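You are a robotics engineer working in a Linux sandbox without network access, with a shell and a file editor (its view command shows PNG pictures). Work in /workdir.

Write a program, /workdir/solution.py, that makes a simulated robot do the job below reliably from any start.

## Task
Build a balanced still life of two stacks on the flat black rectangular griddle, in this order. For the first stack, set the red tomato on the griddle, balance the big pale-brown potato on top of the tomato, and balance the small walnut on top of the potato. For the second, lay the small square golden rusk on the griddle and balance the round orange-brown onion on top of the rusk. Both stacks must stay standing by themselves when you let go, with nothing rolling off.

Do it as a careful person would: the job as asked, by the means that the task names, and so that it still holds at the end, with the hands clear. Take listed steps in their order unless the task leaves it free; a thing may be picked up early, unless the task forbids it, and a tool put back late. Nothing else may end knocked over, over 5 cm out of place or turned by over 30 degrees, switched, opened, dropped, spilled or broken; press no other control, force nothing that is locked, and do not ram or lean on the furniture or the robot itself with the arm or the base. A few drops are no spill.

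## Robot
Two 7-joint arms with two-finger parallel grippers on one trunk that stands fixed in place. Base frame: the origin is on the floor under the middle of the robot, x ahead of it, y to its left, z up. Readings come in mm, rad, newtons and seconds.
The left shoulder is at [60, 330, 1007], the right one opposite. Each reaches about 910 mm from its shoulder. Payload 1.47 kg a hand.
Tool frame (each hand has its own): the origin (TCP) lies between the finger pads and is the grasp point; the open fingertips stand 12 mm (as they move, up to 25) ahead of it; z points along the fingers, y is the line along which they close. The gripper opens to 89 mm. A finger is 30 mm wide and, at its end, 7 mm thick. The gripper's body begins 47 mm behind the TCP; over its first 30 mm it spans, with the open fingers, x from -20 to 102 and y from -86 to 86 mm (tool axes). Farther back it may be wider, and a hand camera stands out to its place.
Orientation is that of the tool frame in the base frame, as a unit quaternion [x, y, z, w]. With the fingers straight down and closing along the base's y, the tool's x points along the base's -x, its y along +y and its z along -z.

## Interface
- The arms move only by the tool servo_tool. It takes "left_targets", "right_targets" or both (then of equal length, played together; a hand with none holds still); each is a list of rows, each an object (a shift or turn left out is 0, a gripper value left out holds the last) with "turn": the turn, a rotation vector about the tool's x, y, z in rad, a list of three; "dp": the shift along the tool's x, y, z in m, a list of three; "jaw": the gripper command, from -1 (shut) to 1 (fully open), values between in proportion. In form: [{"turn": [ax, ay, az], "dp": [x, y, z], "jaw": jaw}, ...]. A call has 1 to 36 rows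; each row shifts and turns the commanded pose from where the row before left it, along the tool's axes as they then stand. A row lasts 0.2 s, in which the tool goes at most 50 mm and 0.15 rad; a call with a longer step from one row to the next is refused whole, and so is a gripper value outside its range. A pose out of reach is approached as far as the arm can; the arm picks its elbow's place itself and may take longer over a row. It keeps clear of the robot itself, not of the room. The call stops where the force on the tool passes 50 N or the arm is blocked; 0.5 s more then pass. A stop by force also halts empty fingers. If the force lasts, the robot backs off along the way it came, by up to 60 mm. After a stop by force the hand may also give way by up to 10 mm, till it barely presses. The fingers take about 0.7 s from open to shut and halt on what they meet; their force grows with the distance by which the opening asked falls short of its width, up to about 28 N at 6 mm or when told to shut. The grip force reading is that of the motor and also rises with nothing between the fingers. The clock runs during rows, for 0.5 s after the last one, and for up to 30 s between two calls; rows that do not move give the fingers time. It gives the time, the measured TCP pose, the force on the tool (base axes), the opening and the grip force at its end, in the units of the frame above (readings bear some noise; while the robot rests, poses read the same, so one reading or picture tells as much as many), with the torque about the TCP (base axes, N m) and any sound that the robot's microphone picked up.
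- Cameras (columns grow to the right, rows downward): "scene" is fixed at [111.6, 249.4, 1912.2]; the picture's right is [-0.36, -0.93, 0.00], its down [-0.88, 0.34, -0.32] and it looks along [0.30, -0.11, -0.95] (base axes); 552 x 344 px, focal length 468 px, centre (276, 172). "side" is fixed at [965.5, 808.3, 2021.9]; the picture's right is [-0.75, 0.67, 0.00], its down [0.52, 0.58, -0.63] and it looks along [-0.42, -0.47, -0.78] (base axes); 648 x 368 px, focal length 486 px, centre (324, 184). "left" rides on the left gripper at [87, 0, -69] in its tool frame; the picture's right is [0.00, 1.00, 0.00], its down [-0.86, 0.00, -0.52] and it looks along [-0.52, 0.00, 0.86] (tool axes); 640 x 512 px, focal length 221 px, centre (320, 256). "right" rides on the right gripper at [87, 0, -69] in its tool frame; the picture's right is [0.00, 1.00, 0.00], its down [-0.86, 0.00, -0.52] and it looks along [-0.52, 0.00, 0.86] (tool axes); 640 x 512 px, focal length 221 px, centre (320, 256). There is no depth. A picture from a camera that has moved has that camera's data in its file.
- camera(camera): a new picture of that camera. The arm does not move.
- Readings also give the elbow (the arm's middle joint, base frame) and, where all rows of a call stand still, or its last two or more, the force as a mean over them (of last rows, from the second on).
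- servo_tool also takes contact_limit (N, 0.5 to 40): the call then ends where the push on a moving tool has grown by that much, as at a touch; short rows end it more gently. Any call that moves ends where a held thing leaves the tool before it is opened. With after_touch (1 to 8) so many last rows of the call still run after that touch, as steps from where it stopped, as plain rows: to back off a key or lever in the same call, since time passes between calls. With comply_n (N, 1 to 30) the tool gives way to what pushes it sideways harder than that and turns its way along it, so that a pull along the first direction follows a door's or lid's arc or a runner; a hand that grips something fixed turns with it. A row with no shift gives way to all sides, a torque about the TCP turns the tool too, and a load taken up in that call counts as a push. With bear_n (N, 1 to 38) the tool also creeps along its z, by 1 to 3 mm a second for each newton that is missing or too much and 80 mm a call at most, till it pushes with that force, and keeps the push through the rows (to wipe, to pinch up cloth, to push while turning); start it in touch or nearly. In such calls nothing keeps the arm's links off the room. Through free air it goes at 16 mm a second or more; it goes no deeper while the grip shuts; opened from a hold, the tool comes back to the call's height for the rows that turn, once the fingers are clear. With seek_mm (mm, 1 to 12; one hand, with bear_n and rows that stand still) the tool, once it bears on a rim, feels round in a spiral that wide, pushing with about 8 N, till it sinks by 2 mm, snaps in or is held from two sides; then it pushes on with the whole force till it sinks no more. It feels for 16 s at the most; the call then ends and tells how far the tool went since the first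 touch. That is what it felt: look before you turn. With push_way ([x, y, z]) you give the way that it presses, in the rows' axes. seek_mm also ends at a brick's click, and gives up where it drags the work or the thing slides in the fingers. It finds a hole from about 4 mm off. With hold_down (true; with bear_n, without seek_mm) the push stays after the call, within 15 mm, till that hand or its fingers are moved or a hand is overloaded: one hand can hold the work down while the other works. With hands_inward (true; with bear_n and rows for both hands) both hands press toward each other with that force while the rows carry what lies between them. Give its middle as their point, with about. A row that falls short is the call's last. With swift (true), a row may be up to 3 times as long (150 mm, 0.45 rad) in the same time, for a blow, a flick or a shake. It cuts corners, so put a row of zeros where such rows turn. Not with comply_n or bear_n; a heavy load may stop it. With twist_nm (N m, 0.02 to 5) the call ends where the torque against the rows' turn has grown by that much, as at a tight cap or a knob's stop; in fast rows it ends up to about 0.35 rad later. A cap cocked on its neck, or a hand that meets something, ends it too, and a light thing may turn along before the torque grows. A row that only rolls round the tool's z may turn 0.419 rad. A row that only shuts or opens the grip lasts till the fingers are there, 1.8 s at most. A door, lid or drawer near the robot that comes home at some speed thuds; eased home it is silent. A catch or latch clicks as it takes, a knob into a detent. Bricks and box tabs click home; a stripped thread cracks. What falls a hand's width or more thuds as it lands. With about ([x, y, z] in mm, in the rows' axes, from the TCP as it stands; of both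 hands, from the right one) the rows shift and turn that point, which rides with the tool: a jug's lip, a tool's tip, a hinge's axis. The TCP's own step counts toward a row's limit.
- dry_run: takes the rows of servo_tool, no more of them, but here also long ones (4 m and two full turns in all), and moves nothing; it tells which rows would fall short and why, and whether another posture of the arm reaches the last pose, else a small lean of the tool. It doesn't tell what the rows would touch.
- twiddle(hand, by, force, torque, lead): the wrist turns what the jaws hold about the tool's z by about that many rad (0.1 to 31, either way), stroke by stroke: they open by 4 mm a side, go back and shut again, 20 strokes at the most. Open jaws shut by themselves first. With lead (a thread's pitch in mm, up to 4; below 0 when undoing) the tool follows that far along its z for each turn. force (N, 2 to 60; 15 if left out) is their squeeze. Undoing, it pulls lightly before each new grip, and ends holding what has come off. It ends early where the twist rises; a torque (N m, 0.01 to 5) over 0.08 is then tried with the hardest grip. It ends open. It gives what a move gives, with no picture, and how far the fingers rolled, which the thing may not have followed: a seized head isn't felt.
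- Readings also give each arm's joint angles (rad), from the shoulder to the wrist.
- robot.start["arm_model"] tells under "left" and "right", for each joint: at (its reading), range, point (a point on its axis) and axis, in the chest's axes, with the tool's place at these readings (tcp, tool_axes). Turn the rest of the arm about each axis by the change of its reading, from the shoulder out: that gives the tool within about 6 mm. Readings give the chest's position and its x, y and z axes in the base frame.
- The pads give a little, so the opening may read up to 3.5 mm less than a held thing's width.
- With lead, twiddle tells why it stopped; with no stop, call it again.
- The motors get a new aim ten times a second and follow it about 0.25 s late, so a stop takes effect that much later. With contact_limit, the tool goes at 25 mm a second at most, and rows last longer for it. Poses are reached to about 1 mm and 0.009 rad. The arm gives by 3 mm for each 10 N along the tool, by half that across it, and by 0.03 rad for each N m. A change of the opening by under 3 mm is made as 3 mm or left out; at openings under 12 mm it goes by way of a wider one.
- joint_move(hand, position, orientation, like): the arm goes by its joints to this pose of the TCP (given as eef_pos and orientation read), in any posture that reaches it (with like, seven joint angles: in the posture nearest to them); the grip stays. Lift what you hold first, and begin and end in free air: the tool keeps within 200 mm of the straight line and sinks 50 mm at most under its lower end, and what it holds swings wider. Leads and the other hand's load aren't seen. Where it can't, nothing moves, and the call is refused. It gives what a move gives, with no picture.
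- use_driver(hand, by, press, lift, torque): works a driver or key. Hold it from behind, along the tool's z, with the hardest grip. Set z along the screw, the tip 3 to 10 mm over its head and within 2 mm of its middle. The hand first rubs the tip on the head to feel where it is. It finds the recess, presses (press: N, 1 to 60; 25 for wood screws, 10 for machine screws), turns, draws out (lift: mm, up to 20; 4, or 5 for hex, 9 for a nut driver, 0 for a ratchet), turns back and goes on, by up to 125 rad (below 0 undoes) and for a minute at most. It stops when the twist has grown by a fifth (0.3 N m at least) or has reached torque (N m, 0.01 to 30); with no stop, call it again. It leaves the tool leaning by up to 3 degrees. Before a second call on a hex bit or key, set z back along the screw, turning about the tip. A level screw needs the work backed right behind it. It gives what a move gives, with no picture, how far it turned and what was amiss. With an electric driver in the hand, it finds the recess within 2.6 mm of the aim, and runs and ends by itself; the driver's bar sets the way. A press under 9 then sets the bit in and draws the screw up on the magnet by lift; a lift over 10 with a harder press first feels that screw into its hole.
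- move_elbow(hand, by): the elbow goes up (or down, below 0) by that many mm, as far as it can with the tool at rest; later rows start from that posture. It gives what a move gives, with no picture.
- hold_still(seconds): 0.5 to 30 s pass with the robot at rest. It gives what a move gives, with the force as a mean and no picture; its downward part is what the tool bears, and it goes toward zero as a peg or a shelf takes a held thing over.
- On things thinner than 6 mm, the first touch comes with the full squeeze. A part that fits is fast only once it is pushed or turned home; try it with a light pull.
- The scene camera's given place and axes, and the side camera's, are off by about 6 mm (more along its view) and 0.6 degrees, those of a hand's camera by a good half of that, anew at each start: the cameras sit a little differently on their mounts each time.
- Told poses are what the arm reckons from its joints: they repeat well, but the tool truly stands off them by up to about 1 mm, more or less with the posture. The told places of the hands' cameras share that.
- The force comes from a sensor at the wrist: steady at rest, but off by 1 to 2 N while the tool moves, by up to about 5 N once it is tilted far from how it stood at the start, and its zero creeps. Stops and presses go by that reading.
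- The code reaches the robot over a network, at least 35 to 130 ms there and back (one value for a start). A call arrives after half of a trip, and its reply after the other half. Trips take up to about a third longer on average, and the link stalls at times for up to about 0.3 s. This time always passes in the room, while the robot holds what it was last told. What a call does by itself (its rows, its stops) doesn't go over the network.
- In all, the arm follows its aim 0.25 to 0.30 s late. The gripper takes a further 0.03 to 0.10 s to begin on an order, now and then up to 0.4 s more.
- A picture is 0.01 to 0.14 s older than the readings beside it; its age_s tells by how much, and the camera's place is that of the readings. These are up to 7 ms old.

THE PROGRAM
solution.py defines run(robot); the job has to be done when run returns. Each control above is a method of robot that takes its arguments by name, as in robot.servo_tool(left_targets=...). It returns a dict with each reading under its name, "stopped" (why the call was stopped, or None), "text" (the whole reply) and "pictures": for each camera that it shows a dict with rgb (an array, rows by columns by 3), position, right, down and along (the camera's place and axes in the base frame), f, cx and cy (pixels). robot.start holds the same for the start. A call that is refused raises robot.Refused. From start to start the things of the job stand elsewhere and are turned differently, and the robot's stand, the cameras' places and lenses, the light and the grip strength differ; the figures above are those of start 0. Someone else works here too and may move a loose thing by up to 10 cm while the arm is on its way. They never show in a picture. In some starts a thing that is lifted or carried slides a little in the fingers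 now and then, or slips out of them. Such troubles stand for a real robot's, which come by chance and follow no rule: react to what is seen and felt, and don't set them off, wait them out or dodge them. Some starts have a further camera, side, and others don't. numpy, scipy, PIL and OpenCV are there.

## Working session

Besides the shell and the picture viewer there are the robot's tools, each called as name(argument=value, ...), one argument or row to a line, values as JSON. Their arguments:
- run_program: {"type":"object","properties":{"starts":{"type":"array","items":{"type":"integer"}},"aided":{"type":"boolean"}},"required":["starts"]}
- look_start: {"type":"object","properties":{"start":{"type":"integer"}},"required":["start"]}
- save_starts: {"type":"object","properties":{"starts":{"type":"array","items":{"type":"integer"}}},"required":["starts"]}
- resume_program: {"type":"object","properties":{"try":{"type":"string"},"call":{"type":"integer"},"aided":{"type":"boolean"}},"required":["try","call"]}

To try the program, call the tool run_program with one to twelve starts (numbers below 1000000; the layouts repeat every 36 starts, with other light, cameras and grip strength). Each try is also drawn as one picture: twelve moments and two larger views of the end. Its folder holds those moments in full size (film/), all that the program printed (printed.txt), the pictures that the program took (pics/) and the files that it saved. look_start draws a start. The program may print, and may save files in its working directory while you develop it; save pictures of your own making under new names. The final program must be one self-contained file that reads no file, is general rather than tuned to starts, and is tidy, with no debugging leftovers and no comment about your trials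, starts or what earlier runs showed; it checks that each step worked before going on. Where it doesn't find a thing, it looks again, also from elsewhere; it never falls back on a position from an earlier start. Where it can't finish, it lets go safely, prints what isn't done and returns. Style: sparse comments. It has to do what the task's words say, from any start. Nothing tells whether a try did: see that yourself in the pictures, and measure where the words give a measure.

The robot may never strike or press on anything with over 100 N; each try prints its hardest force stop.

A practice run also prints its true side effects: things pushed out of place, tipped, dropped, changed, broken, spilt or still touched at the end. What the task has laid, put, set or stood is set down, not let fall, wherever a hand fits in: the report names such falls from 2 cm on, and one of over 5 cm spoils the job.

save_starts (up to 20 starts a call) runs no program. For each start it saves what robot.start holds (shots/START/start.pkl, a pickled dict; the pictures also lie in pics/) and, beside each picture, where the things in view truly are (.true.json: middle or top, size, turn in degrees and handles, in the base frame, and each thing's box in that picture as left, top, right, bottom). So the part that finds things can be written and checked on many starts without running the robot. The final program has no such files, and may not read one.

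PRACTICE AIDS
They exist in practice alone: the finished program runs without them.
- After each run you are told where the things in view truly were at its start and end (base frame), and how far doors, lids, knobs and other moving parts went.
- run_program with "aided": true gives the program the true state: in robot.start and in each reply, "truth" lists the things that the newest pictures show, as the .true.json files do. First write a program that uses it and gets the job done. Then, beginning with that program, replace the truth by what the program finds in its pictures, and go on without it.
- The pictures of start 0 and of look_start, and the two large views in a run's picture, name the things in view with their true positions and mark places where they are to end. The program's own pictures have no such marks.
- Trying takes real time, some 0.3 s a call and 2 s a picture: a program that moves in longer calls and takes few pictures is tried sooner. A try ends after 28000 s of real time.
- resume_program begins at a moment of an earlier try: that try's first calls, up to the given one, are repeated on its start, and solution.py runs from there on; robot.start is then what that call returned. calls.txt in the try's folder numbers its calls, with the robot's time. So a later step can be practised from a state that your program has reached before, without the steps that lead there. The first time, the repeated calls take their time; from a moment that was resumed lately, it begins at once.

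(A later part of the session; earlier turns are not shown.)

run_program(
  starts=[272,260,294,335,357,397,433,474],
)

```text
start 272: the program ran to its end; ended at 449 s after 284 calls; force stops 0; side effects: none; picture: runs/041_start272/film.png
truly, at the start (base frame, mm): tomato middle [350.0, -38.0, 911.0], turned 7.0 degrees; iron griddle middle [554.0, -224.0, 901.0], turned -45.0 degrees; potato middle [299.0, -96.0, 914.0], turned -45.0 degrees; walnut middle [426.0, 45.0, 905.0], turned -45.0 degrees; hard rusk middle [764.0, -232.0, 902.0], turned 127.0 degrees; onion middle [852.0, -314.0, 920.0], turned 171.0 degrees; roaster lid middle [624.0, 87.0, 1005.0], turned 155.0 degrees; oval roaster middle [624.0, 87.0, 923.0], turned 155.0 degrees
truly, at the end (base frame, mm): tomato middle [477.0, -147.0, 915.0], turned -73.0 degrees; iron griddle middle [554.0, -224.0, 901.0], turned -45.0 degrees; potato middle [474.0, -143.0, 960.0], turned -45.0 degrees; walnut middle [474.0, -148.0, 997.0], turned -39.0 degrees; hard rusk middle [602.0, -274.0, 906.0], turned 119.0 degrees; onion middle [601.0, -272.0, 948.0], turned 164.0 degrees; roaster lid middle [624.0, 87.0, 1005.0], turned 155.0 degrees
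truly, parts that move: front left ring knob turns from 0 (shut) to 180 (open) degrees: -0 at the start, -0 to -0 on the way, -0 at the end; cooker igniter button slides from 0 (shut) to 5 (open) mm: -0 at the start, -0 to -0 on the way, -0 at the end; back left ring knob turns from 0 (shut) to 180 (open) degrees: -0 at the start, -0 to -0 on the way, -0 at the end; back right ring knob turns from 0 (shut) to 180 (open) degrees: -0 at the start, -0 to -0 on the way, -0 at the end
Both stacks stand.

start 260: the program ran to its end; ended at 532 s after 309 calls; force stops 0; side effects: none; picture: runs/041_start260/film.png
truly, at the start (base frame, mm): tomato middle [292.0, 261.0, 911.0], turned 17.0 degrees; iron griddle middle [550.0, 238.0, 901.0], turned 0.0 degrees; potato middle [266.0, 110.0, 914.0], turned -55.0 degrees; walnut middle [269.0, 338.0, 905.0], turned 0.0 degrees; hard rusk middle [798.0, 308.0, 902.0], turned 166.0 degrees; onion middle [792.0, 375.0, 920.0], turned 1.0 degrees; roaster lid middle [380.0, 508.0, 1005.0], turned -160.0 degrees; oval roaster middle [380.0, 508.0, 923.0], turned -160.0 degrees; stock pot middle [705.0, 598.0, 975.0], turned 10.0 degrees
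truly, at the end (base frame, mm): tomato middle [442.0, 236.0, 915.0], turned 60.0 degrees; iron griddle middle [550.0, 238.0, 901.0], turned 0.0 degrees; potato middle [440.0, 232.0, 960.0], turned 75.0 degrees; walnut middle [443.0, 234.0, 997.0], turned -59.0 degrees; hard rusk middle [618.0, 233.0, 906.0], turned -166.0 degrees; onion middle [617.0, 232.0, 948.0], turned 1.0 degrees; roaster lid middle [380.0, 508.0, 1005.0], turned -160.0 degrees; oval roaster middle [380.0, 508.0, 923.0], turned -160.0 degrees
truly, parts that move: cooker igniter button slides from 0 (shut) to 5 (open) mm: -0 at the start, -0 to -0 on the way, -0 at the end; front left ring knob turns from 0 (shut) to 180 (open) degrees: -0 at the start, -0 to -0 on the way, -0 at the end; back left ring knob turns from 0 (shut) to 180 (open) degrees: -0 at the start, -0 to -0 on the way, -0 at the end
Both stacks stand.

start 294: the program ran to its end; ended at 506 s after 306 calls; force stops 0; side effects: none; picture: runs/041_start294/film.png
truly, at the start (base frame, mm): tomato middle [258.0, 297.0, 911.0], turned -46.0 degrees; iron griddle middle [550.0, 260.0, 901.0], turned 0.0 degrees; potato middle [262.0, 160.0, 914.0], turned -58.0 degrees; walnut middle [269.0, 360.0, 905.0], turned 0.0 degrees; hard rusk middle [694.0, 422.0, 902.0], turned -152.0 degrees; onion middle [814.0, 439.0, 920.0], turned -97.0 degrees; roaster lid middle [380.0, 530.0, 1005.0], turned -160.0 degrees; oval roaster middle [380.0, 530.0, 923.0], turned -160.0 degrees
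truly, at the end (base frame, mm): tomato middle [440.0, 260.0, 915.0], turned 63.0 degrees; iron griddle middle [550.0, 260.0, 901.0], turned 0.0 degrees; potato middle [437.0, 256.0, 960.0], turned 75.0 degrees; walnut middle [442.0, 258.0, 997.0], turned -44.0 degrees; hard rusk middle [609.0, 259.0, 906.0], turned 179.0 degrees; onion middle [610.0, 260.0, 948.0], turned -120.0 degrees; roaster lid middle [380.0, 530.0, 1005.0], turned -160.0 degrees; oval roaster middle [380.0, 530.0, 923.0], turned -160.0 degrees
truly, parts that move: cooker igniter button slides from 0 (shut) to 5 (open) mm: -0 at the start, -0 to -0 on the way, -0 at the end; front left ring knob turns from 0 (shut) to 180 (open) degrees: -0 at the start, -0 to -0 on the way, -0 at the end; back left ring knob turns from 0 (shut) to 180 (open) degrees: -0 at the start, -0 to -0 on the way, -0 at the end; back right ring knob turns from 0 (shut) to 180 (open) degrees: -0 at the start, -0 to -0 on the way, -0 at the end
Both stacks stand.

start 335: the program ran to its end; ended at 529 s after 308 calls; force stops 0; side effects: none; picture: runs/041_start335/film.png
truly, at the start (base frame, mm): tomato middle [263.0, 276.0, 911.0], turned -175.0 degrees; iron griddle middle [550.0, 279.0, 901.0], turned 0.0 degrees; potato middle [276.0, 179.0, 914.0], turned -29.0 degrees; walnut middle [269.0, 379.0, 905.0], turned 0.0 degrees; hard rusk middle [650.0, 439.0, 902.0], turned 0.0 degrees; onion middle [836.0, 411.0, 920.0], turned 95.0 degrees; roaster lid middle [380.0, 549.0, 1005.0], turned -160.0 degrees; oval roaster middle [380.0, 549.0, 923.0], turned -160.0 degrees; oven knob middle [629.0, -310.0, 745.0], turned to -0.0 degrees (shut 0.0, open 210.0); front right ring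 knob middle [629.0, -235.0, 745.0], turned to -0.0 degrees (shut 0.0, open 180.0); back right ring knob middle [629.0, -160.0, 745.0], turned to -0.0 degrees (shut 0.0, open 180.0); back left ring knob middle [629.0, -85.0, 745.0], turned to -0.0 degrees (shut 0.0, open 180.0)
truly, at the end (base frame, mm): tomato middle [439.0, 279.0, 915.0], turned 80.0 degrees; iron griddle middle [550.0, 279.0, 901.0], turned 0.0 degrees; potato middle [439.0, 276.0, 960.0], turned 89.0 degrees; walnut middle [443.0, 278.0, 997.0], turned -70.0 degrees; hard rusk middle [620.0, 279.0, 906.0], turned -1.0 degrees; onion middle [621.0, 278.0, 948.0], turned 90.0 degrees; roaster lid middle [380.0, 549.0, 1005.0], turned -160.0 degrees; oval roaster middle [380.0, 549.0, 923.0], turned -160.0 degrees
truly, parts that move: oven knob turns from 0 (shut) to 210 (open) degrees: -0 at the start, -0 to -0 on the way, -0 at the end; front right ring knob turns from 0 (shut) to 180 (open) degrees: -0 at the start, -0 to -0 on the way, -0 at the end; back right ring knob turns from 0 (shut) to 180 (open) degrees: -0 at the start, -0 to -0 on the way, -0 at the end; back left ring knob turns from 0 (shut) to 180 (open) degrees: -0 at the start, -0 to -0 on the way, -0 at the end; cooker igniter button slides from 0 (shut) to 5 (open) mm: -0 at the start, -0 to -0 on the way, -0 at the end; front left ring knob turns from 0 (shut) to 180 (open) degrees: -0 at the start, -0 to -0 on the way, -0 at the end
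Both stacks stand.

start 357: the program ran to its end; ended at 939 s after 553 calls; force stops 0; side effects: none; picture: runs/041_start357/film.png
truly, at the start (base frame, mm): tomato middle [268.0, 255.0, 911.0], turned 0.0 degrees; iron griddle middle [550.0, 236.0, 901.0], turned 0.0 degrees; potato middle [291.0, 165.0, 914.0], turned -102.0 degrees; walnut middle [269.0, 336.0, 905.0], turned 0.0 degrees; hard rusk middle [661.0, 378.0, 902.0], turned -108.0 degrees; onion middle [835.0, 379.0, 920.0], turned -18.0 degrees; roaster lid middle [380.0, 506.0, 1005.0], turned -160.0 degrees; oval roaster middle [380.0, 506.0, 923.0], turned -160.0 degrees
truly, at the end (base frame, mm): tomato middle [442.0, 237.0, 915.0], turned 56.0 degrees; iron griddle middle [550.0, 236.0, 901.0], turned 0.0 degrees; potato middle [439.0, 233.0, 960.0], turned 74.0 degrees; walnut middle [444.0, 236.0, 997.0], turned -73.0 degrees; hard rusk middle [618.0, 235.0, 906.0], turned -45.0 degrees; onion middle [620.0, 234.0, 948.0], turned -13.0 degrees; roaster lid middle [380.0, 506.0, 1005.0], turned -160.0 degrees; oval roaster middle [380.0, 506.0, 923.0], turned -160.0 degrees
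truly, parts that move: cooker igniter button slides from 0 (shut) to 5 (open) mm: -0 at the start, -0 to -0 on the way, -0 at the end; front left ring knob turns from 0 (shut) to 180 (open) degrees: -0 at the start, -0 to -0 on the way, -0 at the end; back left ring knob turns from 0 (shut) to 180 (open) degrees: -0 at the start, -0 to -0 on the way, -0 at the end; back right ring knob turns from 0 (shut) to 180 (open) degrees: -0 at the start, -0 to -0 on the way, -0 at the end
Setback: the potato slipped out of the fingers
Setback: the rusk is no longer where it was
Both stacks stand.

start 397: the program ran to its end; ended at 457 s after 289 calls; force stops 0; side effects: none; picture: runs/041_start397/film.png
truly, at the start (base frame, mm): tomato middle [302.0, 215.0, 911.0], turned -11.0 degrees; iron griddle middle [600.0, 196.0, 901.0], turned 0.0 degrees; potato middle [309.0, 104.0, 914.0], turned -94.0 degrees; walnut middle [319.0, 296.0, 905.0], turned 0.0 degrees; hard rusk middle [799.0, 342.0, 902.0], turned -147.0 degrees; onion middle [906.0, 354.0, 920.0], turned 87.0 degrees; roaster lid middle [430.0, 466.0, 1005.0], turned -160.0 degrees; oval roaster middle [430.0, 466.0, 923.0], turned -160.0 degrees
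truly, at the end (base frame, mm): tomato middle [489.0, 198.0, 915.0], turned 59.0 degrees; iron griddle middle [600.0, 196.0, 901.0], turned 0.0 degrees; potato middle [487.0, 194.0, 960.0], turned 75.0 degrees; walnut middle [489.0, 196.0, 997.0], turned -14.0 degrees; hard rusk middle [658.0, 195.0, 906.0], turned 179.0 degrees; onion middle [659.0, 193.0, 948.0], turned 136.0 degrees; roaster lid middle [430.0, 466.0, 1005.0], turned -160.0 degrees; oval roaster middle [430.0, 466.0, 923.0], turned -160.0 degrees
truly, parts that move: cooker igniter button slides from 0 (shut) to 5 (open) mm: -0 at the start, -0 to -0 on the way, -0 at the end; front left ring knob turns from 0 (shut) to 180 (open) degrees: -0 at the start, -0 to -0 on the way, -0 at the end; back left ring knob turns from 0 (shut) to 180 (open) degrees: -0 at the start, -0 to -0 on the way, -0 at the end; back right ring knob turns from 0 (shut) to 180 (open) degrees: -0 at the start, -0 to -0 on the way, -0 at the end
Both stacks stand.

start 433: the program ran to its end; ended at 479 s after 296 calls; force stops 0; side effects: none; picture: runs/041_start433/film.png
truly, at the start (base frame, mm): tomato middle [302.0, 215.0, 911.0], turned -11.0 degrees; iron griddle middle [600.0, 196.0, 901.0], turned 0.0 degrees; potato middle [309.0, 104.0, 914.0], turned -94.0 degrees; walnut middle [319.0, 296.0, 905.0], turned 0.0 degrees; hard rusk middle [799.0, 342.0, 902.0], turned -147.0 degrees; onion middle [906.0, 354.0, 920.0], turned 87.0 degrees; roaster lid middle [430.0, 466.0, 1005.0], turned -160.0 degrees; oval roaster middle [430.0, 466.0, 923.0], turned -160.0 degrees
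truly, at the end (base frame, mm): tomato middle [489.0, 197.0, 915.0], turned 58.0 degrees; iron griddle middle [600.0, 196.0, 901.0], turned 0.0 degrees; potato middle [486.0, 193.0, 960.0], turned 75.0 degrees; walnut middle [490.0, 196.0, 997.0], turned 75.0 degrees; hard rusk middle [657.0, 195.0, 906.0], turned -179.0 degrees; onion middle [656.0, 195.0, 948.0], turned 15.0 degrees; roaster lid middle [430.0, 466.0, 1005.0], turned -160.0 degrees; oval roaster middle [430.0, 466.0, 923.0], turned -160.0 degrees
truly, parts that move: cooker igniter button slides from 0 (shut) to 5 (open) mm: -0 at the start, -0 to -0 on the way, -0 at the end; front left ring knob turns from 0 (shut) to 180 (open) degrees: -0 at the start, -0 to -0 on the way, -0 at the end; back left ring knob turns from 0 (shut) to 180 (open) degrees: -0 at the start, -0 to -0 on the way, -0 at the end; back right ring knob turns from 0 (shut) to 180 (open) degrees: -0 at the start, -0 to -0 on the way, -0 at the end
Both stacks stand.

start 474: the program ran to its end; ended at 497 s after 312 calls; force stops 0; side effects: none; picture: runs/041_start474/film.png
truly, at the start (base frame, mm): tomato middle [258.0, 297.0, 911.0], turned -46.0 degrees; iron griddle middle [550.0, 260.0, 901.0], turned 0.0 degrees; potato middle [262.0, 160.0, 914.0], turned -58.0 degrees; walnut middle [269.0, 360.0, 905.0], turned 0.0 degrees; hard rusk middle [694.0, 422.0, 902.0], turned -152.0 degrees; onion middle [814.0, 439.0, 920.0], turned -97.0 degrees; roaster lid middle [380.0, 530.0, 1005.0], turned -160.0 degrees; oval roaster middle [380.0, 530.0, 923.0], turned -160.0 degrees; stock pot middle [705.0, 620.0, 975.0], turned 10.0 degrees
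truly, at the end (base frame, mm): tomato middle [440.0, 259.0, 915.0], turned 62.0 degrees; iron griddle middle [550.0, 260.0, 901.0], turned 0.0 degrees; potato middle [438.0, 257.0, 960.0], turned 75.0 degrees; walnut middle [441.0, 259.0, 997.0], turned -43.0 degrees; hard rusk middle [609.0, 259.0, 906.0], turned -180.0 degrees; onion middle [608.0, 260.0, 948.0], turned -119.0 degrees; roaster lid middle [380.0, 530.0, 1005.0], turned -160.0 degrees; oval roaster middle [380.0, 530.0, 923.0], turned -160.0 degrees
truly, parts that move: cooker igniter button slides from 0 (shut) to 5 (open) mm: -0 at the start, -0 to -0 on the way, -0 at the end; front left ring knob turns from 0 (shut) to 180 (open) degrees: -0 at the start, -0 to -0 on the way, -0 at the end; back left ring knob turns from 0 (shut) to 180 (open) degrees: -0 at the start, -0 to -0 on the way, -0 at the end; back right ring knob turns from 0 (shut) to 180 (open) degrees: -0 at the start, -0 to -0 on the way, -0 at the end
Both stacks stand.
```

```bash
cd /workdir/runs; for d in 041_*; do echo "== $d"; grep -E "SETBACK|FAIL|SLID|UNSURE|LOST|ROUGH|NONE|BUG|refind|presence|ASIDE|touch_down False|study #[0-9]+ False|moved #[0-9]+ True" $d/log.txt | cut -c1-170; echo "touch offs:" $(grep touch_down $d/log.txt | sed 's/.*off \[\([^]]*\)\].*/\1/' | awk '{printf "%.1f ", sqrt($1*$1+$2*$2)}'); done
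```

```text
== 041_start260
 904  346 grasp rusk NONE
 905  346 grasp rusk ROUGH spin -42 tilt 25 roll 0 spare 11 hold (8.0, 3.0) turn 0 of 0 flat [618.8 232.1 894.1]
 997  380 release rusk ASIDE
touch offs: 0.4 0.6 0.0 0.1 0.2
== 041_start272
 264  102 move FAIL [349. -39. 954.] lean [0. 0. 0.] spin 0.5 off [ -0.6  -0.3 -25.5] J [ 0.6 -0.2  0.2  2.3  0.   1.  -0.5] | stopped in row 2 (right hand): the held thi
 265  102 weigh_up #28 SLID at [348.8 -39.4 909.6] yaw 4 tilt 0 e0.79 sh 0.42 grip [ 0.4  0.4 19.4] F2.7 gap 45.5
touch offs: 0.3 0.4 0.5 0.8 0.7
== 041_start294
touch offs: 0.7 0.1 0.2 0.4 0.1
== 041_start335
touch offs: 0.4 0.5 0.3 0.7 0.2
== 041_start357
 505  200 weigh_up #40 SLID at [292.9 171.2 942. ] yaw -109 tilt 2 e0.64 sh 0.51 grip [ 3.6 -0.3 16.3] F14.6 gap 60.9
 518  204 move FAIL [334. 193. 994.] lean [ 0.4 -0.3  0. ] spin 0.7 off [-1.3 -1.   0. ] J [ 0.8 -0.6  0.   2.5 -0.5  1.3  1.2] | stopped in row 10 (left hand): the held 
 518  204 travel SETBACK the potato slipped out of the fingers
 660  261 grasp potato ROUGH spin 55 tilt -17 roll 0 spare 11 hold (0.0, 0.0) turn 56 of 168 flat [609.6 236.1 895.2]
 790  305 release potato ASIDE
 889  347 grasp potato ROUGH spin -36 tilt 0 roll -22 spare 11 hold (0.0, 0.0) turn 55 of 165 flat [609.6 236.1 895.2]
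 962  375 weigh_up #67 SLID at [554.9 240.4 957.8] yaw 179 tilt 112 e0.51 sh 0.46 grip [-1.8  1.5 19.5] F18.4 gap 55.2
1021  393 release potato ASIDE
1102  426 grasp potato ROUGH spin 70 tilt 25 roll -20 spare 11 hold (0.0, 0.0) turn 57 of 114 flat [609.6 236.1 895.2]
1207  464 release potato ASIDE
1284  498 grasp potato ROUGH spin -65 tilt 14 roll 22 spare 11 hold (0.0, 0.0) turn 38 of 47 flat [609.6 236.1 895.2]
1399  540 release potato ASIDE
1846  727 presence #122 -1 rusk at [661.2 379.5 904.3] yaw 71 tilt 0 n3 e0.55
1846  727 moved #122 True rusk at [661.2 379.5 904.3] yaw 71 tilt 0 n3 e0.55
1846  727 pick SETBACK the rusk is no longer where it was
2155  863 weigh_up #149 SLID at [561.1 233.7 987.2] yaw -11 tilt 2 e1.23 sh 0.45 grip [-0.6  1.2  0. ] F23.4 gap 64.0
touch offs: 0.5 0.4 0.6 0.1 0.4 0.7 0.1 0.3 0.4
== 041_start397
 616  227 study #48 False walnut at [319.5 295.7 905.1] yaw 1 tilt 2 n13 e0.96 
touch offs: 1.0 0.3 0.2 0.4 0.9
== 041_start433
touch offs: 0.4 0.7 0.6 0.7 0.3
== 041_start474
touch offs: 0.7 0.6 0.2 0.3 0.5
```

```bash
cd /workdir/runs; sed -n '/study #36 /,/study #9[0-9] True potato/p' 041_start357/log.txt | grep -v " moved .* False\| elbow " | cut -c1-230 | head -75; echo; sed -n '/study #24/,/study #3[3-9] True tomato/p' 041_start272/log.txt | cut -c1-260
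```

```text
 465  183 study #36 True potato at [291.4 166.1 916.1] yaw -101 tilt 0 n3 e0.72 lean 0 
 466  183 grasp potato spin 90 tilt 51 roll 0 spare 16 hold (0, 0) turn 0 of 0 flat [441.7 235.2 938.8]
 500  198 set_gap 57.9 -> 64.5 F 17.1
 505  200 weigh_up #40 SLID at [292.9 171.2 942. ] yaw -109 tilt 2 e0.64 sh 0.51 grip [ 3.6 -0.3 16.3] F14.6 gap 60.9
 505  200 route from 949 via [989] -> [ 477.  292. 1008.]
 518  204 move FAIL [334. 193. 994.] lean [ 0.4 -0.3  0. ] spin 0.7 off [-1.3 -1.   0. ] J [ 0.8 -0.6  0.   2.5 -0.5  1.3  1.2] | stopped in row 10 (left hand): the held thing left the tool; the commanded pose is now the measured 
 518  204 travel SETBACK the potato slipped out of the fingers
 580  228 study #45 True potato at [257.6 246.5 913.3] yaw 99 tilt 167 n4 e1.12 lean 167 
 613  243 study #48 True tomato at [441.5 237.6 916.8] yaw 56 tilt 0 n3 e1.01 lean 0 
 657  261 study #52 True potato at [257.7 246.5 913.2] yaw 94 tilt 168 n4 e0.99 lean 168 
 660  261 grasp potato ROUGH spin 55 tilt -17 roll 0 spare 11 hold (0.0, 0.0) turn 56 of 168 flat [609.6 236.1 895.2]
 713  283 set_gap 50.6 -> 56.7 F 16.4
 720  285 weigh_up #56 at [258.1 246.6 943.1] yaw 90 tilt 167 e0.68 sh 0.55 grip [ 1.8 -0.2  8. ] F16.7 gap 56.7
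 720  285 route from 952 via [1007, 1007] -> [555. 256. 976.]
 747  293 weigh_up #57 at [561.8 258.  970.2] yaw 44 tilt 112 e0.68 sh 0.55 0.54 grip [ 2.2 -0.3  8.4] F16.7 gap 56.7
 747  293 route from 976 via [959] -> [606. 235. 949.]
 757  295 weigh_up #58 at [613.1 237.4 943.1] yaw 44 tilt 112 e0.68 sh 0.55 0.54 grip [ 2.2 -0.2  8.4] F16.2 gap 56.7
 790  305 touch_down True off [ 0.4  0.1 -0.5] F [-1.4 -1.5 -1.6 -1.5 -1.5 -1.6 -0.3]
 790  305 release potato ASIDE
 885  347 study #62 True potato at [655.1 243.2 918.1] yaw 144 tilt 165 n4 e1.18 lean 165 
 889  347 grasp potato ROUGH spin -36 tilt 0 roll -22 spare 11 hold (0.0, 0.0) turn 55 of 165 flat [609.6 236.1 895.2]
 940  369 set_gap 49.9 -> 56.1 F 21.3
 946  371 weigh_up #66 at [655.7 243.8 947.4] yaw 138 tilt 165 e0.73 sh 0.64 grip [-0.2  0.1 18.4] F20.9 gap 56.1
 962  375 weigh_up #67 SLID at [554.9 240.4 957.8] yaw 179 tilt 112 e0.51 sh 0.46 grip [-1.8  1.5 19.5] F18.4 gap 55.2
 963  375 weigh_up #68 at [554.9 240.4 957.9] yaw 179 tilt 112 e0.51 sh 0.46 0.47 grip [-1.8  1.6 19.5] F18.4 gap 55.2
 972  379 weigh_up #69 at [580.5 191.5 957.8] yaw -120 tilt 109 e0.63 sh 0.47 0.64 grip [-1.8  1.5 19.5] F18.1 gap 55.2
 973  379 route from 973 via [956] -> [602. 244. 947.]
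 980  381 weigh_up #70 at [612.2 236.  930.9] yaw -121 tilt 109 e0.78 sh 0.64 0.66 grip [-1.6  1.5 19.5] F18.3 gap 55.2
1021  393 touch_down True off [ 0.4  0.4 -0.5] F [-1.2 -1.1 -1.1 -1.1 -1.1 -1.1 -0.6  2.5]
1021  393 release potato ASIDE
1098  426 study #74 True potato at [610.1 229.3 923. ] yaw -96 tilt 114 n4 e1.48 lean 114 
1102  426 grasp potato ROUGH spin 70 tilt 25 roll -20 spare 11 hold (0.0, 0.0) turn 57 of 114 flat [609.6 236.1 895.2]
1144  445 set_gap 42.7 -> 48.7 F 16.9
1151  446 weigh_up #78 at [610.4 228.9 951.7] yaw -85 tilt 112 e0.97 sh 0.53 grip [-0.9 -0.  17.7] F16.8 gap 48.7
1164  450 weigh_up #79 at [631.8 186.6 962.5] yaw -60 tilt 58 e1.14 sh 0.53 0.56 grip [-1.2  0.4 18.2] F16.2 gap 48.7
1164  450 route from 976 via [959] -> [603. 230. 950.]
1174  452 weigh_up #80 at [614.  238.8 935.7] yaw -59 tilt 59 e1.22 sh 0.56 0.52 grip [-1.2  0.9 18.2] F16.7 gap 48.7
1207  464 touch_down True off [-0.1  0.1 -1.1] F [-1.2 -1.1 -1.1 -1.3 -1.3 -1.3 -1.2 -0.2]
1207  464 release potato ASIDE
1283  498 study #84 True potato at [613.4 243.3 924.3] yaw -66 tilt 47 n4 e1.27 lean 47 
1284  498 grasp potato ROUGH spin -65 tilt 14 roll 22 spare 11 hold (0.0, 0.0) turn 38 of 47 flat [609.6 236.1 895.2]
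1333  519 set_gap 54.0 -> 61.9 F 26.8
1339  520 weigh_up #88 at [614.1 243.6 953.5] yaw -66 tilt 49 e1.03 sh 0.64 grip [-2.  -3.  14.9] F27.1 gap 61.9
1359  526 weigh_up #89 at [555.6 224.3 957. ] yaw 29 tilt 9 e1.39 sh 0.64 0.57 grip [-2.  -2.8 15.2] F26.5 gap 61.5
1359  526 route from 970 via [953] -> [609. 230. 943.]
1366  529 weigh_up #90 at [608.9 238.2 930. ] yaw 29 tilt 9 e1.67 sh 0.64 0.69 grip [-1.9 -3.  15. ] F26.6 gap 61.5
1399  540 touch_down True off [ 0.4 -0.1 -0.2] F [-1.3 -1.2 -1.2 -1.2 -1.2 -1.3 -1.2  1.6]
1399  540 release potato ASIDE
1482  574 study #94 True potato at [608.7 233.6 920.6] yaw 25 tilt 0 n4 e1.33 lean 0 

 234   91 study #24 True tomato at [349.7 -38.2 910.7] yaw 7 tilt 0 n3 e0.92 lean 0 
 234   91 grasp tomato spin 25 tilt 0 roll 0 spare 16 hold (0, 0) turn 0 of 0 flat [ 474.8 -145.8  893.6]
 241   94 moved #25 False tomato at [349.6 -38.1 910.7] yaw 7 tilt 0 n4 e1.01
 247   96 moved #26 False tomato at [349.6 -38.  910.7] yaw 8 tilt 0 n5 e0.96
 253   99 moved #27 False tomato at [349.7 -38.  910.4] yaw 8 tilt 0 n6 e1.04
 261  102 set_gap 44.3 -> 43.5 F 22.2
 264  102 move FAIL [349. -39. 954.] lean [0. 0. 0.] spin 0.5 off [ -0.6  -0.3 -25.5] J [ 0.6 -0.2  0.2  2.3  0.   1.  -0.5] | stopped in row 2 (right hand): the held thing left the tool; the commanded pose is now the measured one
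 265  102 weigh_up #28 SLID at [348.8 -39.4 909.6] yaw 4 tilt 0 e0.79 sh 0.42 grip [ 0.4  0.4 19.4] F2.7 gap 45.5
 265  102 route from 929 via [969, 969] -> [ 421. -138.  969.]
 288  109 weigh_up #29 at [ 421.9 -139.3  948.8] yaw -77 tilt 2 e0.93 sh 0.42 0.42 grip [ 0.2  0.1 19.2] F2.6 gap 45.2
 288  109 route from 969 via [952] -> [ 475. -146.  942.]
 297  112 weigh_up #30 at [ 475.9 -146.4  922.7] yaw -80 tilt 3 e1.15 sh 0.42 0.44 grip [ 0.4 -0.2 18.8] F2.6 gap 45.2
 340  125 touch_down True off [ 0.3 -0.1 -2. ] F [-0.3 -0.5 -0.6 -0.4 -0.5 -0.6 -0.7 -0.8  1.7]
 340  125 release tomato 
 382  142 study #33 True tomato at [ 476.7 -146.3  914.5] yaw -75 tilt 0 n3 e1.08 lean 0 
```

```bash
cd /workdir/dev; ls; wc -l src/*.py; cat build.sh; ls /workdir; ls /workdir/runs | tail -20
```

```text
build.sh
colours.py
common.py
drop.py
drv.py
e1.py
e2.py
e3.py
fit1.py
fit2.py
fit3.py
flip.py
joint0.pkl
joint1.pkl
left0.png
left1.png
left2.png
lib0.py
m3.py
m4.py
m5.py
m6.py
m7.py
m8.py
mkthings.py
model.py
model2.py
onion.npy
onion_dbg.png
onion_m.npy
onion_m0.npy
onion_nh.pkl
onion_tracks.pkl
onion_tracks2.pkl
potato.npy
potato_dbg.png
potato_m.npy
potato_m0.npy
potato_tracks.pkl
potato_tracks2.pkl
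probe1.py
prog.py
rel_run.py
rel_t.py
rl.py
rusk.npy
rusk_dbg.png
rusk_m.npy
rusk_nh.pkl
rusk_tracks.pkl
rusk_tracks2.pkl
scene0.png
scene1.png
scene2.png
show_run.py
sil.py
src
src_016
src_017
src_019
src_021
stays16.pkl
sub.py
t_all.py
t_blob.py
t_draw.py
t_find.py
t_grid.py
t_grid2.py
t_ih.py
t_j6.py
t_map.py
t_plan.py
t_rel.py
t_rim.py
t_room.py
t_rt.py
t_sweep.py
t_tall.py
t_tl.py
t_van.py
t_wal.py
tom0.pkl
tomato.npy
tomato_dbg.png
tomato_m.npy
tomato_m0.npy
tomato_tracks.pkl
tomato_tracks2.pkl
unw.py
unw_run.py
v.png
v15.py
v25.py
walk_t.py
walnut.npy
walnut_dbg.png
walnut_m.npy
walnut_m0.npy
walnut_nh.pkl
walnut_tracks.pkl
walnut_tracks2.pkl
x1.py
x2.py
x3.py
x4.py
x5.py
x_lib.py
  134 src/a_head.py
  121 src/b_things.py
  196 src/c_arm.py
   88 src/d_view.py
  102 src/e_find.py
  147 src/f_fit.py
  182 src/g_room.py
  245 src/h_plan.py
  536 src/i_job.py
 1751 total
cd /workdir/dev; cat src/*.py > prog.py; cat prog.py $* > ../solution.py
dev
pics
runs
shots
solution.py
start0
029_start236
030_start236
031_start236
032_start236
033_start236
034_start236
035_start236
036_start236
037_start236
038_start236
039_start236
040_start236
041_start260
041_start272
041_start294
041_start335
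041_start357
041_start397
041_start433
041_start474
```

```bash
cd /workdir/dev; cat src/i_job.py
```

```text
# ---------------------------------------------------------------- the job

def park(arm, tilt=0.45):
    """Out of the way beside the shoulder, with the camera on the counter."""
    if arm.tool.pos[2] < arm.shoulder[2] + 200:
        arm.move(arm.within_reach(arm.aim.at_height(arm.shoulder[2] + 220)))
    side = np.sign(arm.shoulder[1])
    arm.move_by_joints(Frame(arm.shoulder + [200, 130 * side, 250], tool_axes(-0.3 * side, tilt)))


class Job:
    def __init__(self, robot):
        self.robot, self.things = robot, make_things()
        self.arms = {side: Arm(robot, side) for side in ("left", "right")}
        self.arm = self.room = self.plan = self.load = self.stretch = self.fresh = None
        self.set_down, self.lost, self.tumbled, self.seen = set(), set(), set(), []
        self.tries = dict.fromkeys(self.things, 0)

    # ------------------------------------------------------------ getting to know the counter

    def scene(self):
        return View(self.robot.camera(camera="scene")["pictures"]["scene"])

    def first_look(self):
        """Finds roughly where the things are, and takes the arm that reaches them best."""
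        views = [View(picture, self.arms.get(name)) for name, picture in self.robot.start["pictures"].items()]
        for tilt in (0.45, 0.85, 0.1):
            for arm in self.arms.values():
                park(arm, tilt)
            views += [self.scene()] + [arm.look() for arm in self.arms.values()]
            blobs = gather_blobs(self.things, views)
            floor = counter_height(blobs)
            places = list(likeliest_places(blobs, floor).values()) if floor else []
            if len(places) == len(self.things):
                break
        if len(places) < 2:
            raise Setback("the things are not to be seen")
        places = np.array(places) * [1, 1, 0] + UP * floor
        self.arm = min(self.arms.values(), key=lambda arm: np.linalg.norm(places - arm.shoulder, axis=1).max())
        self.room = Room(self.arm, floor)
        self.plan = Planner(self.room)
        distances = np.linalg.norm(places - self.arm.shoulder, axis=1)
        farther = distances > (distances.min() + distances.max()) / 2
        self.stretch = np.array([places[~farther].mean(0), places[farther].mean(0)])
        if np.linalg.norm(self.stretch[1] - self.stretch[0]) < 300:
            out = level(self.arm.bearing(places.mean(0)))
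            self.stretch = self.arm.shoulder * [1, 1, 0] + UP * floor + np.outer([260, 760], out)

    def sweep(self, shares, sideways=45.0):
        """Pictures from high up, in a zigzag from the near things toward the far ones."""
        near, far = self.stretch
        across, views = np.cross(UP, unit(far - near)), []
        for k, share in enumerate(shares):
            place = near + share * (far - near) + across * sideways * (-1) ** k
            self.travel(self.plan.overhead(place, 390 + 40 * (k // 2 % 2), max(0.0, 0.45 * share)))
            views.append(self.arm.look())
        return views

    def survey(self):
        """Finds the things, the griddle and the obstacles, and calibrates the hand's camera."""
        room = self.room
        self.arm.move_by_joints(self.plan.overhead(self.stretch[0], 420))
        views = self.sweep(np.linspace(-0.05, 1.4, 15))
        blobs = gather_blobs(self.things, views)
        room.floor = counter_height(blobs) or room.floor
        places = likeliest_places(blobs, room.floor)
        room.tracks = {thing: Track(thing, Frame(place), LOOSE) for thing, place in places.items()}
        for thing, place in places.items():
            outlines = self.outlines(thing, Frame(place), views, 20)
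            room.tracks[thing] = upright_pose(thing, place, outlines, 30)
        room.tracks = {thing: track for thing, track in room.tracks.items() if track.error < 3.5}
        if len(room.tracks) < 2:
            raise Setback("the things are not to be made out")
        self.seen = list(room.tracks.values())
        self.settle_levels()
        room.tall = tall_points(views, room.floor, room.food_or_robot)
        room.griddle = find_griddle(views, room.floor, self.stretch.mean(0))

        first = min(self.seen, key=lambda track: self.things.index(track.thing))
        close = list(self.views_of(first.thing, first.frame.pos, 0.75, 5))
        for track in self.seen:
            track.outlines += self.outlines(track.thing, track.frame, close, 10)
            track.fit()
        self.settle_levels()
        room.griddle = find_griddle(views, room.floor, self.stretch.mean(0)) or room.griddle

    def explore(self):
        self.first_look()
        self.survey()
        if self.room.griddle is None and not self.refind_griddle():
            raise Setback("the griddle is not to be seen")

    def settle_levels(self):
        calibrate(self.arm, self.seen)
        self.room.floor = float(np.median([track.body[:, 2].min() for track in self.seen]))

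    def in_work_area(self, place):
        ahead = (place - self.arm.shoulder) @ level(self.arm.bearing(self.stretch[1]))
        return ahead > 100 and np.linalg.norm(np.linspace(*self.stretch, 8) - place, axis=1).min() < 330

    def refind_griddle(self):
        for sideways in (45.0, 160.0):
            views = self.sweep(np.linspace(0.15, 1.05, 6), sideways)
            found = find_griddle(views, self.room.floor, self.stretch.mean(0))
            if found:
                self.room.griddle = found
                return True
        return False

    # ------------------------------------------------------------ keeping track of the things

    def others(self, thing, view):
        bodies = [track.body for other, track in self.room.tracks.items() if other not in self.lost | {thing}]
        if self.load and self.load.thing is not thing:
            bodies.append((view.tool @ self.load.grip).to_outer(self.load.thing.shape))
        return bodies

    def outlines(self, thing, frame, views, slack):
        traced = (trace(thing, view, frame, self.others(thing, view), slack) for view in views)
        return [outline for outline in traced if outline and outline.share > 0.25]

    def views_of(self, thing, place, slant, count):
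        views = []
        while len(views) < count:
            self.travel(self.plan.vantage(thing, place, slant, views, self.load))
            views.append(self.arm.look())
            yield views[-1]

    def study(self, thing, frame):
        """Looks from several sides; if the thing is at about that frame, it gets a fresh track."""
        ground, tumbled = self.room.ground(frame.pos), thing in self.tumbled
        raised = frame.to_outer(thing.shape)[:, 2].min() > ground + 14
        views, outlines = [], []
        for view in self.views_of(thing, frame.pos, 0.9 if raised or tumbled else 0.7, 6):
            views.append(view)
            outlines += self.outlines(thing, frame, [view], 20)
            if len(outlines) == (4 if tumbled and not raised else 3) or len(views) - len(outlines) == 2:
                break
        if len(outlines) < 2:
            return False
        track = Track(thing, frame, LOOSE, outlines).fit()
        outlines = self.outlines(thing, track.frame, views, 14 if tumbled else 8)
        if len(outlines) < 2:
            return False
        if raised:
            track = Track(thing, frame, LOOSE, outlines).fit()
        else:
            place = track.frame.pos * [1, 1, 0] + UP * (ground + thing.rest_height)
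            track = resting_pose(thing, place, outlines, tumbled)
        if track.error > 3.0:
            return False
        self.room.tracks[thing] = track
        self.lost.discard(thing)
        self.fresh = thing
        for other, known in self.room.tracks.items():
            near = other is not thing and np.linalg.norm(known.frame.pos - track.frame.pos) < 200
            if near and not self.covered(other) and sum(self.presence(other, view) for view in views) < 0:
                self.lost.add(other)
        return True

    def searches(self, place):
        """Ever wider looks, beginning above that place."""
        self.travel(self.plan.overhead(place * [1, 1, 0] + UP * self.room.floor, 330, 0.1))
        yield [self.arm.look()]
        yield self.sweep(np.linspace(0.0, 1.2, 5))
        yield self.sweep(np.linspace(1.2, -0.2, 8), 170.0) + [self.scene()]

    def locate(self, thing):
        """Brings the thing's track up to date, wherever it now is."""
        tracks = self.room.tracks
        last = tracks.get(thing)
        if last and (thing in self.set_down or thing not in self.lost) and self.study(thing, last.frame):
            return
        self.lost.add(thing)
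        if thing in self.set_down:
            self.tumbled.add(thing)
        tried = []
        for views in self.searches(last.frame.pos if last else self.arm.tool.pos):
            known = [track for other, track in tracks.items() if other not in self.lost]
            missing = [other for other in self.things if other in self.lost or other not in tracks]
            blobs = {other: [blob for blob in own if not any(map(blob.points_at, known))
                             and self.in_work_area(blob.on_plane(self.room.floor + other.rest_height))]
                     for other, own in gather_blobs(missing, views).items()}
            place = likeliest_places(blobs, self.room.floor, tried).get(thing)
            if place is not None:
                tracks[thing] = Track(thing, Frame(place), LOOSE)
                if self.study(thing, Frame(place)):
                    return
                tried.append(place)
        if not (last and self.study(thing, last.frame)):
            tracks.pop(thing, None)
            self.lost.discard(thing)
            self.tries[thing] += 3
            raise Setback(f"the {thing.name} is not to be seen")

    def presence(self, thing, view):
        """1 if the thing's colour shows where it is thought to be, -1 if not, 0 if that place is hidden."""
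        track = self.room.tracks[thing]
        cover = view.cover([track.body])
        shown = cover & view.unhidden & (1 - view.cover(self.others(thing, view), 3))
        if shown.sum() < 0.5 * cover.sum() + 50:
            return 0
        if (shown & colour_mask(thing, view, 7.0)).sum() > 0.65 * shown.sum():
            return 1
        return 0 if self.room.hidden(thing, track.frame.pos, view.eye) else -1

    def moved(self, thing, view):
        """Whether this close view shows that the thing has moved; else the view refines its track."""
        track = self.room.tracks[thing]
        for outline in self.outlines(thing, track.frame, [view], 8):
            probe = Track(thing, track.frame, [5, 5, 2, 0.05, 0.05, 0.05], [outline]).fit()
            if probe.error < 3.0 and probe.frame.apart(track.frame)[0] < 4:
                track.outlines.append(outline)
                track.fit((0.3, 0, 0))
                return False
        return self.presence(thing, view) != 0

    def stands(self, thing):
        track = self.room.tracks.get(thing)
        if track is None or thing in self.lost or thing not in self.set_down:
            return False
        if thing.base is None:
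            return self.room.on_griddle(track.frame.pos, 45) and thing.lean(track.frame) < 0.25
        if not self.stands(thing.base):
            return False
        below = self.room.tracks[thing.base]
        return (np.linalg.norm((track.frame.pos - below.frame.pos)[:2]) < 25
                and track.body[:, 2].min() > below.body[:, 2].max() - 12)

    def covered(self, thing):
        return any(other.base is thing and self.stands(other) for other in self.things)

    def review(self, thing):
        """Looks a stack over from that thing down, till something is found standing."""
        while thing:
            with suppress(Setback):
                self.locate(thing)
            thing = None if self.stands(thing) else thing.base

    def take_stock(self):
        """Finds whatever has gone astray, and looks at the top of each stack."""
        for thing in self.things:
            if thing in self.lost:
                with suppress(Setback):
                    self.locate(thing)
            if thing in self.lost:
                self.tries[thing] += 3
                self.lost.discard(thing)
                self.set_down.discard(thing)
        for thing in self.things:
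            if self.stands(thing) and not self.covered(thing) and thing is not self.fresh:
                self.review(thing)

    # ------------------------------------------------------------ moving

    def travel(self, goal, gap=None):
        arm = self.arm
        for end in self.plan.route(goal, max(arm.gap, gap or 0.0), self.load):
            (lean0, spin0), (lean1, spin1) = arm.split(arm.aim), arm.split(end)
            parts = int(max(abs(spin1 - spin0) / 1.2, np.linalg.norm(lean1 - lean0) / 0.7)) + 1
            for tool in arm.between(arm.aim, end, np.linspace(0, 1, parts + 1)[1:]):
                arrived = arm.move(tool, 25 if self.load else 45, gap)
                self.check_hold()
                stopped = arm.reply["stopped"]
                if not stopped:
                    arm.raise_elbow()
                if stopped or not (arrived or arm.move(tool, 20)):
                    self.plan.failed.append(goal)
                    self.unwind()
                    raise Setback(f"the arm did not get there ({stopped or 'out of reach'})")

    def unwind(self):
        """Rises clear of everything and takes the usual posture again."""
        self.back_off()
        if (self.arm.twisted or not self.load) and self.arm.rise(self.room.floor + 300):
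            self.arm.move_by_joints(self.plan.overhead(self.stretch[0], 420))

    def creep(self, goal):
        if not self.arm.move(goal, 15, contact_limit=4.0):
            self.plan.failed.append(goal)
            raise Setback("the hand met something")

    def back_off(self):
        with suppress(Setback):
            self.check_hold()
        if self.arm.tool.pos[2] < self.room.floor + 170:
            tool = self.arm.aim
            self.arm.move(self.arm.within_reach(tool.shifted(15 * UP)) if self.load else tool.moved(z=-70), 20)

    def check_hold(self):
        if self.load and not self.arm.gripping:
            thing = self.hand_over()
            self.lost.add(thing)
            self.tumbled.add(thing)
            raise Setback(f"the {thing.name} slipped out of the fingers")

    def hand_over(self):
        """From now on the load counts as set down, or else as lying on the counter below the hand."""
        load, self.load = self.load, None
        frame = self.arm.tool @ load.grip
        if load.landing:
            self.set_down.add(load.thing)
        else:
            frame.pos[2] = self.room.floor + load.thing.rest_height
        self.room.tracks[load.thing] = Track(load.thing, frame, LOOSE)
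        return load.thing

    def target(self, thing):
        """The point and normal of the flat on which the thing is to rest."""
        return thing.base.top(self.room.tracks[thing.base].frame) if thing.base else self.plan.free_spot(thing)

    def pick(self, thing, grip):
        track = self.room.tracks[thing]
        for back in (75, 40, 0):
            tool, width, _ = grip.on(thing, track.frame, self.room.ground(track.frame.pos))
            if back == 75:
                self.travel(tool.moved(z=-back), width + grip.spare)
            else:
                self.creep(tool.moved(z=-back))
            if self.moved(thing, self.arm.look()):
                self.lost.add(thing)
                raise Setback(f"the {thing.name} is no longer where it was")
        # The fingers make no step under 3 mm, so each firmer try begins a little wider.
        for squeeze in thing.squeeze + np.array([0.0, 1.2, 2.6, 4.4, 6.4]):
            if self.arm.gap < width - squeeze + 3.2:
                self.arm.set_gap(self.arm.gap + 3.3)
            self.arm.set_gap(width - squeeze)
            if self.arm.reading("gripper_force") > thing.firm:
                break
        if not self.arm.gripping:
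            self.arm.set_gap(width + grip.spare)
            raise Setback(f"the fingers missed the {thing.name}")
        held = self.arm.tool.inverse() @ track.frame
        held.pos[1] = tool.to_inner(track.frame.pos)[1]
        self.load = Load(thing, held, grip.underside, self.arm.gap)
        self.load.track = Track(thing, held, [1.5, 0.7, 1.5, 0.05, 0.06, 0.1])
        self.set_down.discard(thing)
        self.tumbled.discard(thing)
        self.fresh = None
        del self.room.tracks[thing]
        self.arm.move(self.plan.lift(self.load), 12)

    def weigh_up(self, view):
        """Measures how the load sits in the fingers; tells whether it has slid."""
        self.check_hold()
        load, thing, slid = self.load, self.load.thing, False
        for outline in self.outlines(thing, view.tool @ load.grip, [view], 15) if load.sure else []:
            own = [replace(outline, camera=replace(view.camera, told=view.tool.inverse() @ view.camera.told))]
            steady = Track(thing, load.grip, load.track.spread / (3 if load.track.outlines else 1), own).fit()
            loose = Track(thing, load.grip, [7, 1.5, 7, 0.1, 0.15, 0.15], own).fit()
            slid = loose.cost < steady.cost - 12
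            if slid:
                distance, angle = loose.frame.apart(load.grip)
                load.sure = distance < 10 and angle < 0.3 and loose.error < 2.2
                load.track = loose
            else:
                load.track.outlines = sorted(load.track.outlines, key=lambda o: o.share)[-1:] + own
                load.track.fit((0.5, 0.2, 0, 0))
            load.grip = load.track.frame
        return slid

    def touch_down(self, goal, overshoot):
        """Lowers the load in short steps till what is below takes some of its weight."""
        free = self.arm.sink(0.0, goal.pos)
        while self.arm.aim.pos[2] > goal.pos[2] - overshoot:
            force = self.arm.sink(2.0 if abs(self.arm.aim.pos[2] - goal.pos[2]) > 4.0 else 1.0, goal.pos)
            self.check_hold()
            if abs(force - free) > 0.8:
                return True
        return False

    def release(self):
        self.hand_over()
        gaps = np.minimum(self.arm.gap + np.arange(2, 17, 2), FULL_GAP)
        self.arm.play([{"jaw": self.arm.jaw(gap)} for gap in gaps] + [{}] * 8)
        self.arm.move(self.arm.aim.moved(z=-70), 14, rest=5)
        self.arm.raise_elbow()

    def lay(self):
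        """Sets the load down on a free part of the griddle."""
        load = self.load
        flat = self.plan.free_spot(load.thing, load.remote)
        hanging = -(self.arm.aim @ load.grip).rot[2]
        for load.underside in (load.underside if load.sure else hanging, hanging, load.grip.rot[2]):
            yaw = self.plan.best_yaw(load, flat, None, self.arm.aim)[1]
            if yaw is not None:
                break
        else:
            raise Setback(f"there is no room to set the {load.thing.name} down")
        goal = resting_frame(load, *flat, yaw) @ load.grip.inverse()
        self.travel(staging(goal))
        view = self.arm.look()
        if self.weigh_up(view):
            return
        if load.rounds < 3 and not rim_shows(view, self.room.griddle):
            self.refind_griddle()
            return
        self.travel(goal.shifted(UP * (8 if load.sure else 24)))
        load.landing = True
        if self.weigh_up(self.arm.look()):
            return
        if not self.touch_down(goal, 20):
            load.sure = False
            raise Setback("the griddle was not felt")
        if not (load.sure and load.final):
            self.tumbled.add(load.thing)
        self.release()
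        self.locate(load.thing)

    def stack(self):
        """Sets the load on its base, with its centre of mass right above the seat."""
        load, thing = self.load, self.load.thing
        yaw = self.plan.best_yaw(load, self.target(thing), thing.base, self.arm.aim)[1]
        if yaw is None:
            load.final = False
            return

        def goal():
            return resting_frame(load, *self.target(thing), yaw) @ load.grip.inverse()

        self.travel(staging(goal()))
        view = self.arm.look()
        if self.weigh_up(view):
            return
        if self.moved(thing.base, view):
            return self.review(thing.base)
        for leeway in (1.2, 1.5, 2.0):
            self.travel(goal().shifted(6.5 * UP))
            load.landing = True
            if self.weigh_up(self.arm.look()):
                return
            felt = self.touch_down(goal(), 6)
            self.weigh_up(self.arm.look())
            wanted, actual = (tool @ load.grip for tool in (goal(), self.arm.tool))
            miss = actual.to_outer(thing.mass_centre) - wanted.to_outer(thing.mass_centre)
            seated = np.hypot(*miss[:2]) < leeway and miss[2] < 5 and wanted.apart(actual)[1] < 0.08
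            if felt and load.sure and seated:
                self.release()
                self.review(thing)
                if not self.stands(thing):
                    raise Setback(f"the {thing.name} did not stay in its place")
                return
            self.arm.move(self.arm.aim.shifted(10 * UP), 8)
            if not (felt and load.sure):
                break
        load.final = False
        raise Setback(f"the {thing.name} would not come to rest in its place")

    # ------------------------------------------------------------ the steps

    def fetch(self, thing):
        """Takes the thing up for its place; else to turn or free it; else takes a neighbour out of its way."""
        if thing is not self.fresh:
            self.locate(thing)
        if self.stands(thing) or self.lost:
            return
        frame = self.room.tracks[thing].frame
        grip = thing.lean(frame) < 0.2 and self.plan.grasp(thing, self.target(thing), thing.base)
        if grip:
            return self.pick(thing, grip)
        distances = {other: np.linalg.norm(track.frame.pos - frame.pos) for other, track in self.room.tracks.items()
                     if not self.stands(other)}
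        near = [other for other in sorted(distances, key=distances.get) if distances[other] < 120]
        # Obstacles are mapped on the large side, so as a last resort the hand feels its way in.
        for margin, other in product((MARGIN, -5.0), near):
            if other is not self.fresh:
                self.locate(other)
            grip = self.plan.grasp(other, self.plan.free_spot(other, other is not thing), None, True, margin)
            if grip:
                self.pick(other, grip)
                self.load.final, self.load.remote = False, other is not thing
                return
        self.tries[thing] += 3
        raise Setback(f"there is no room to take the {thing.name}")

    def deliver(self):
        load = self.load
        load.landing, load.rounds = False, load.rounds + 1
        load.final &= load.rounds < 5
        load.sure &= load.rounds < 8
        self.weigh_up(self.arm.look())
        if load.final and load.sure and load.thing.base and self.stands(load.thing.base):
            self.stack()
        else:
            self.lay()

    def work(self):
        checked, finished = True, False
        for _ in range(120):
            due = [thing for thing in self.things if not self.stands(thing) and self.tries[thing] < TRIES
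                   and (thing.base is None or self.stands(thing.base))]
            try:
                if self.load:
                    self.deliver()
                elif self.lost or not checked:
                    self.take_stock()
                    checked = True
                elif due:
                    self.tries[due[0]] += 1
                    self.fetch(due[0])
                    finished = False
                elif finished:
                    return
                else:
                    finished, checked = True, False
            except (*TROUBLES, self.robot.Refused) as setback:
                print(f"Setback: {setback}")
                checked, self.fresh = False, None
                self.back_off()

    def withdraw(self):
        if self.load:
            above = self.plan.free_spot(self.load.thing)[0] + 90 * UP
            self.travel(Frame(above, self.arm.aim.rot))
            self.touch_down(self.arm.aim.shifted(-90 * UP), 0)
            self.release()
        self.travel(self.plan.overhead(self.stretch[0], 420))


def attempt(robot, step):
    for _ in range(3):
        try:
            step()
            return True
        except (*TROUBLES, robot.Refused) as setback:
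            print(f"Setback: {setback}")
    return False


def run(robot):
    job = Job(robot)
    if attempt(robot, job.explore):
        attempt(robot, job.work)
        attempt(robot, job.withdraw)
    undone = [thing.name for thing in job.things if not (job.room and job.stands(thing))]
    print("Not in place: " + ", ".join(undone) if undone else "Both stacks stand.")
```

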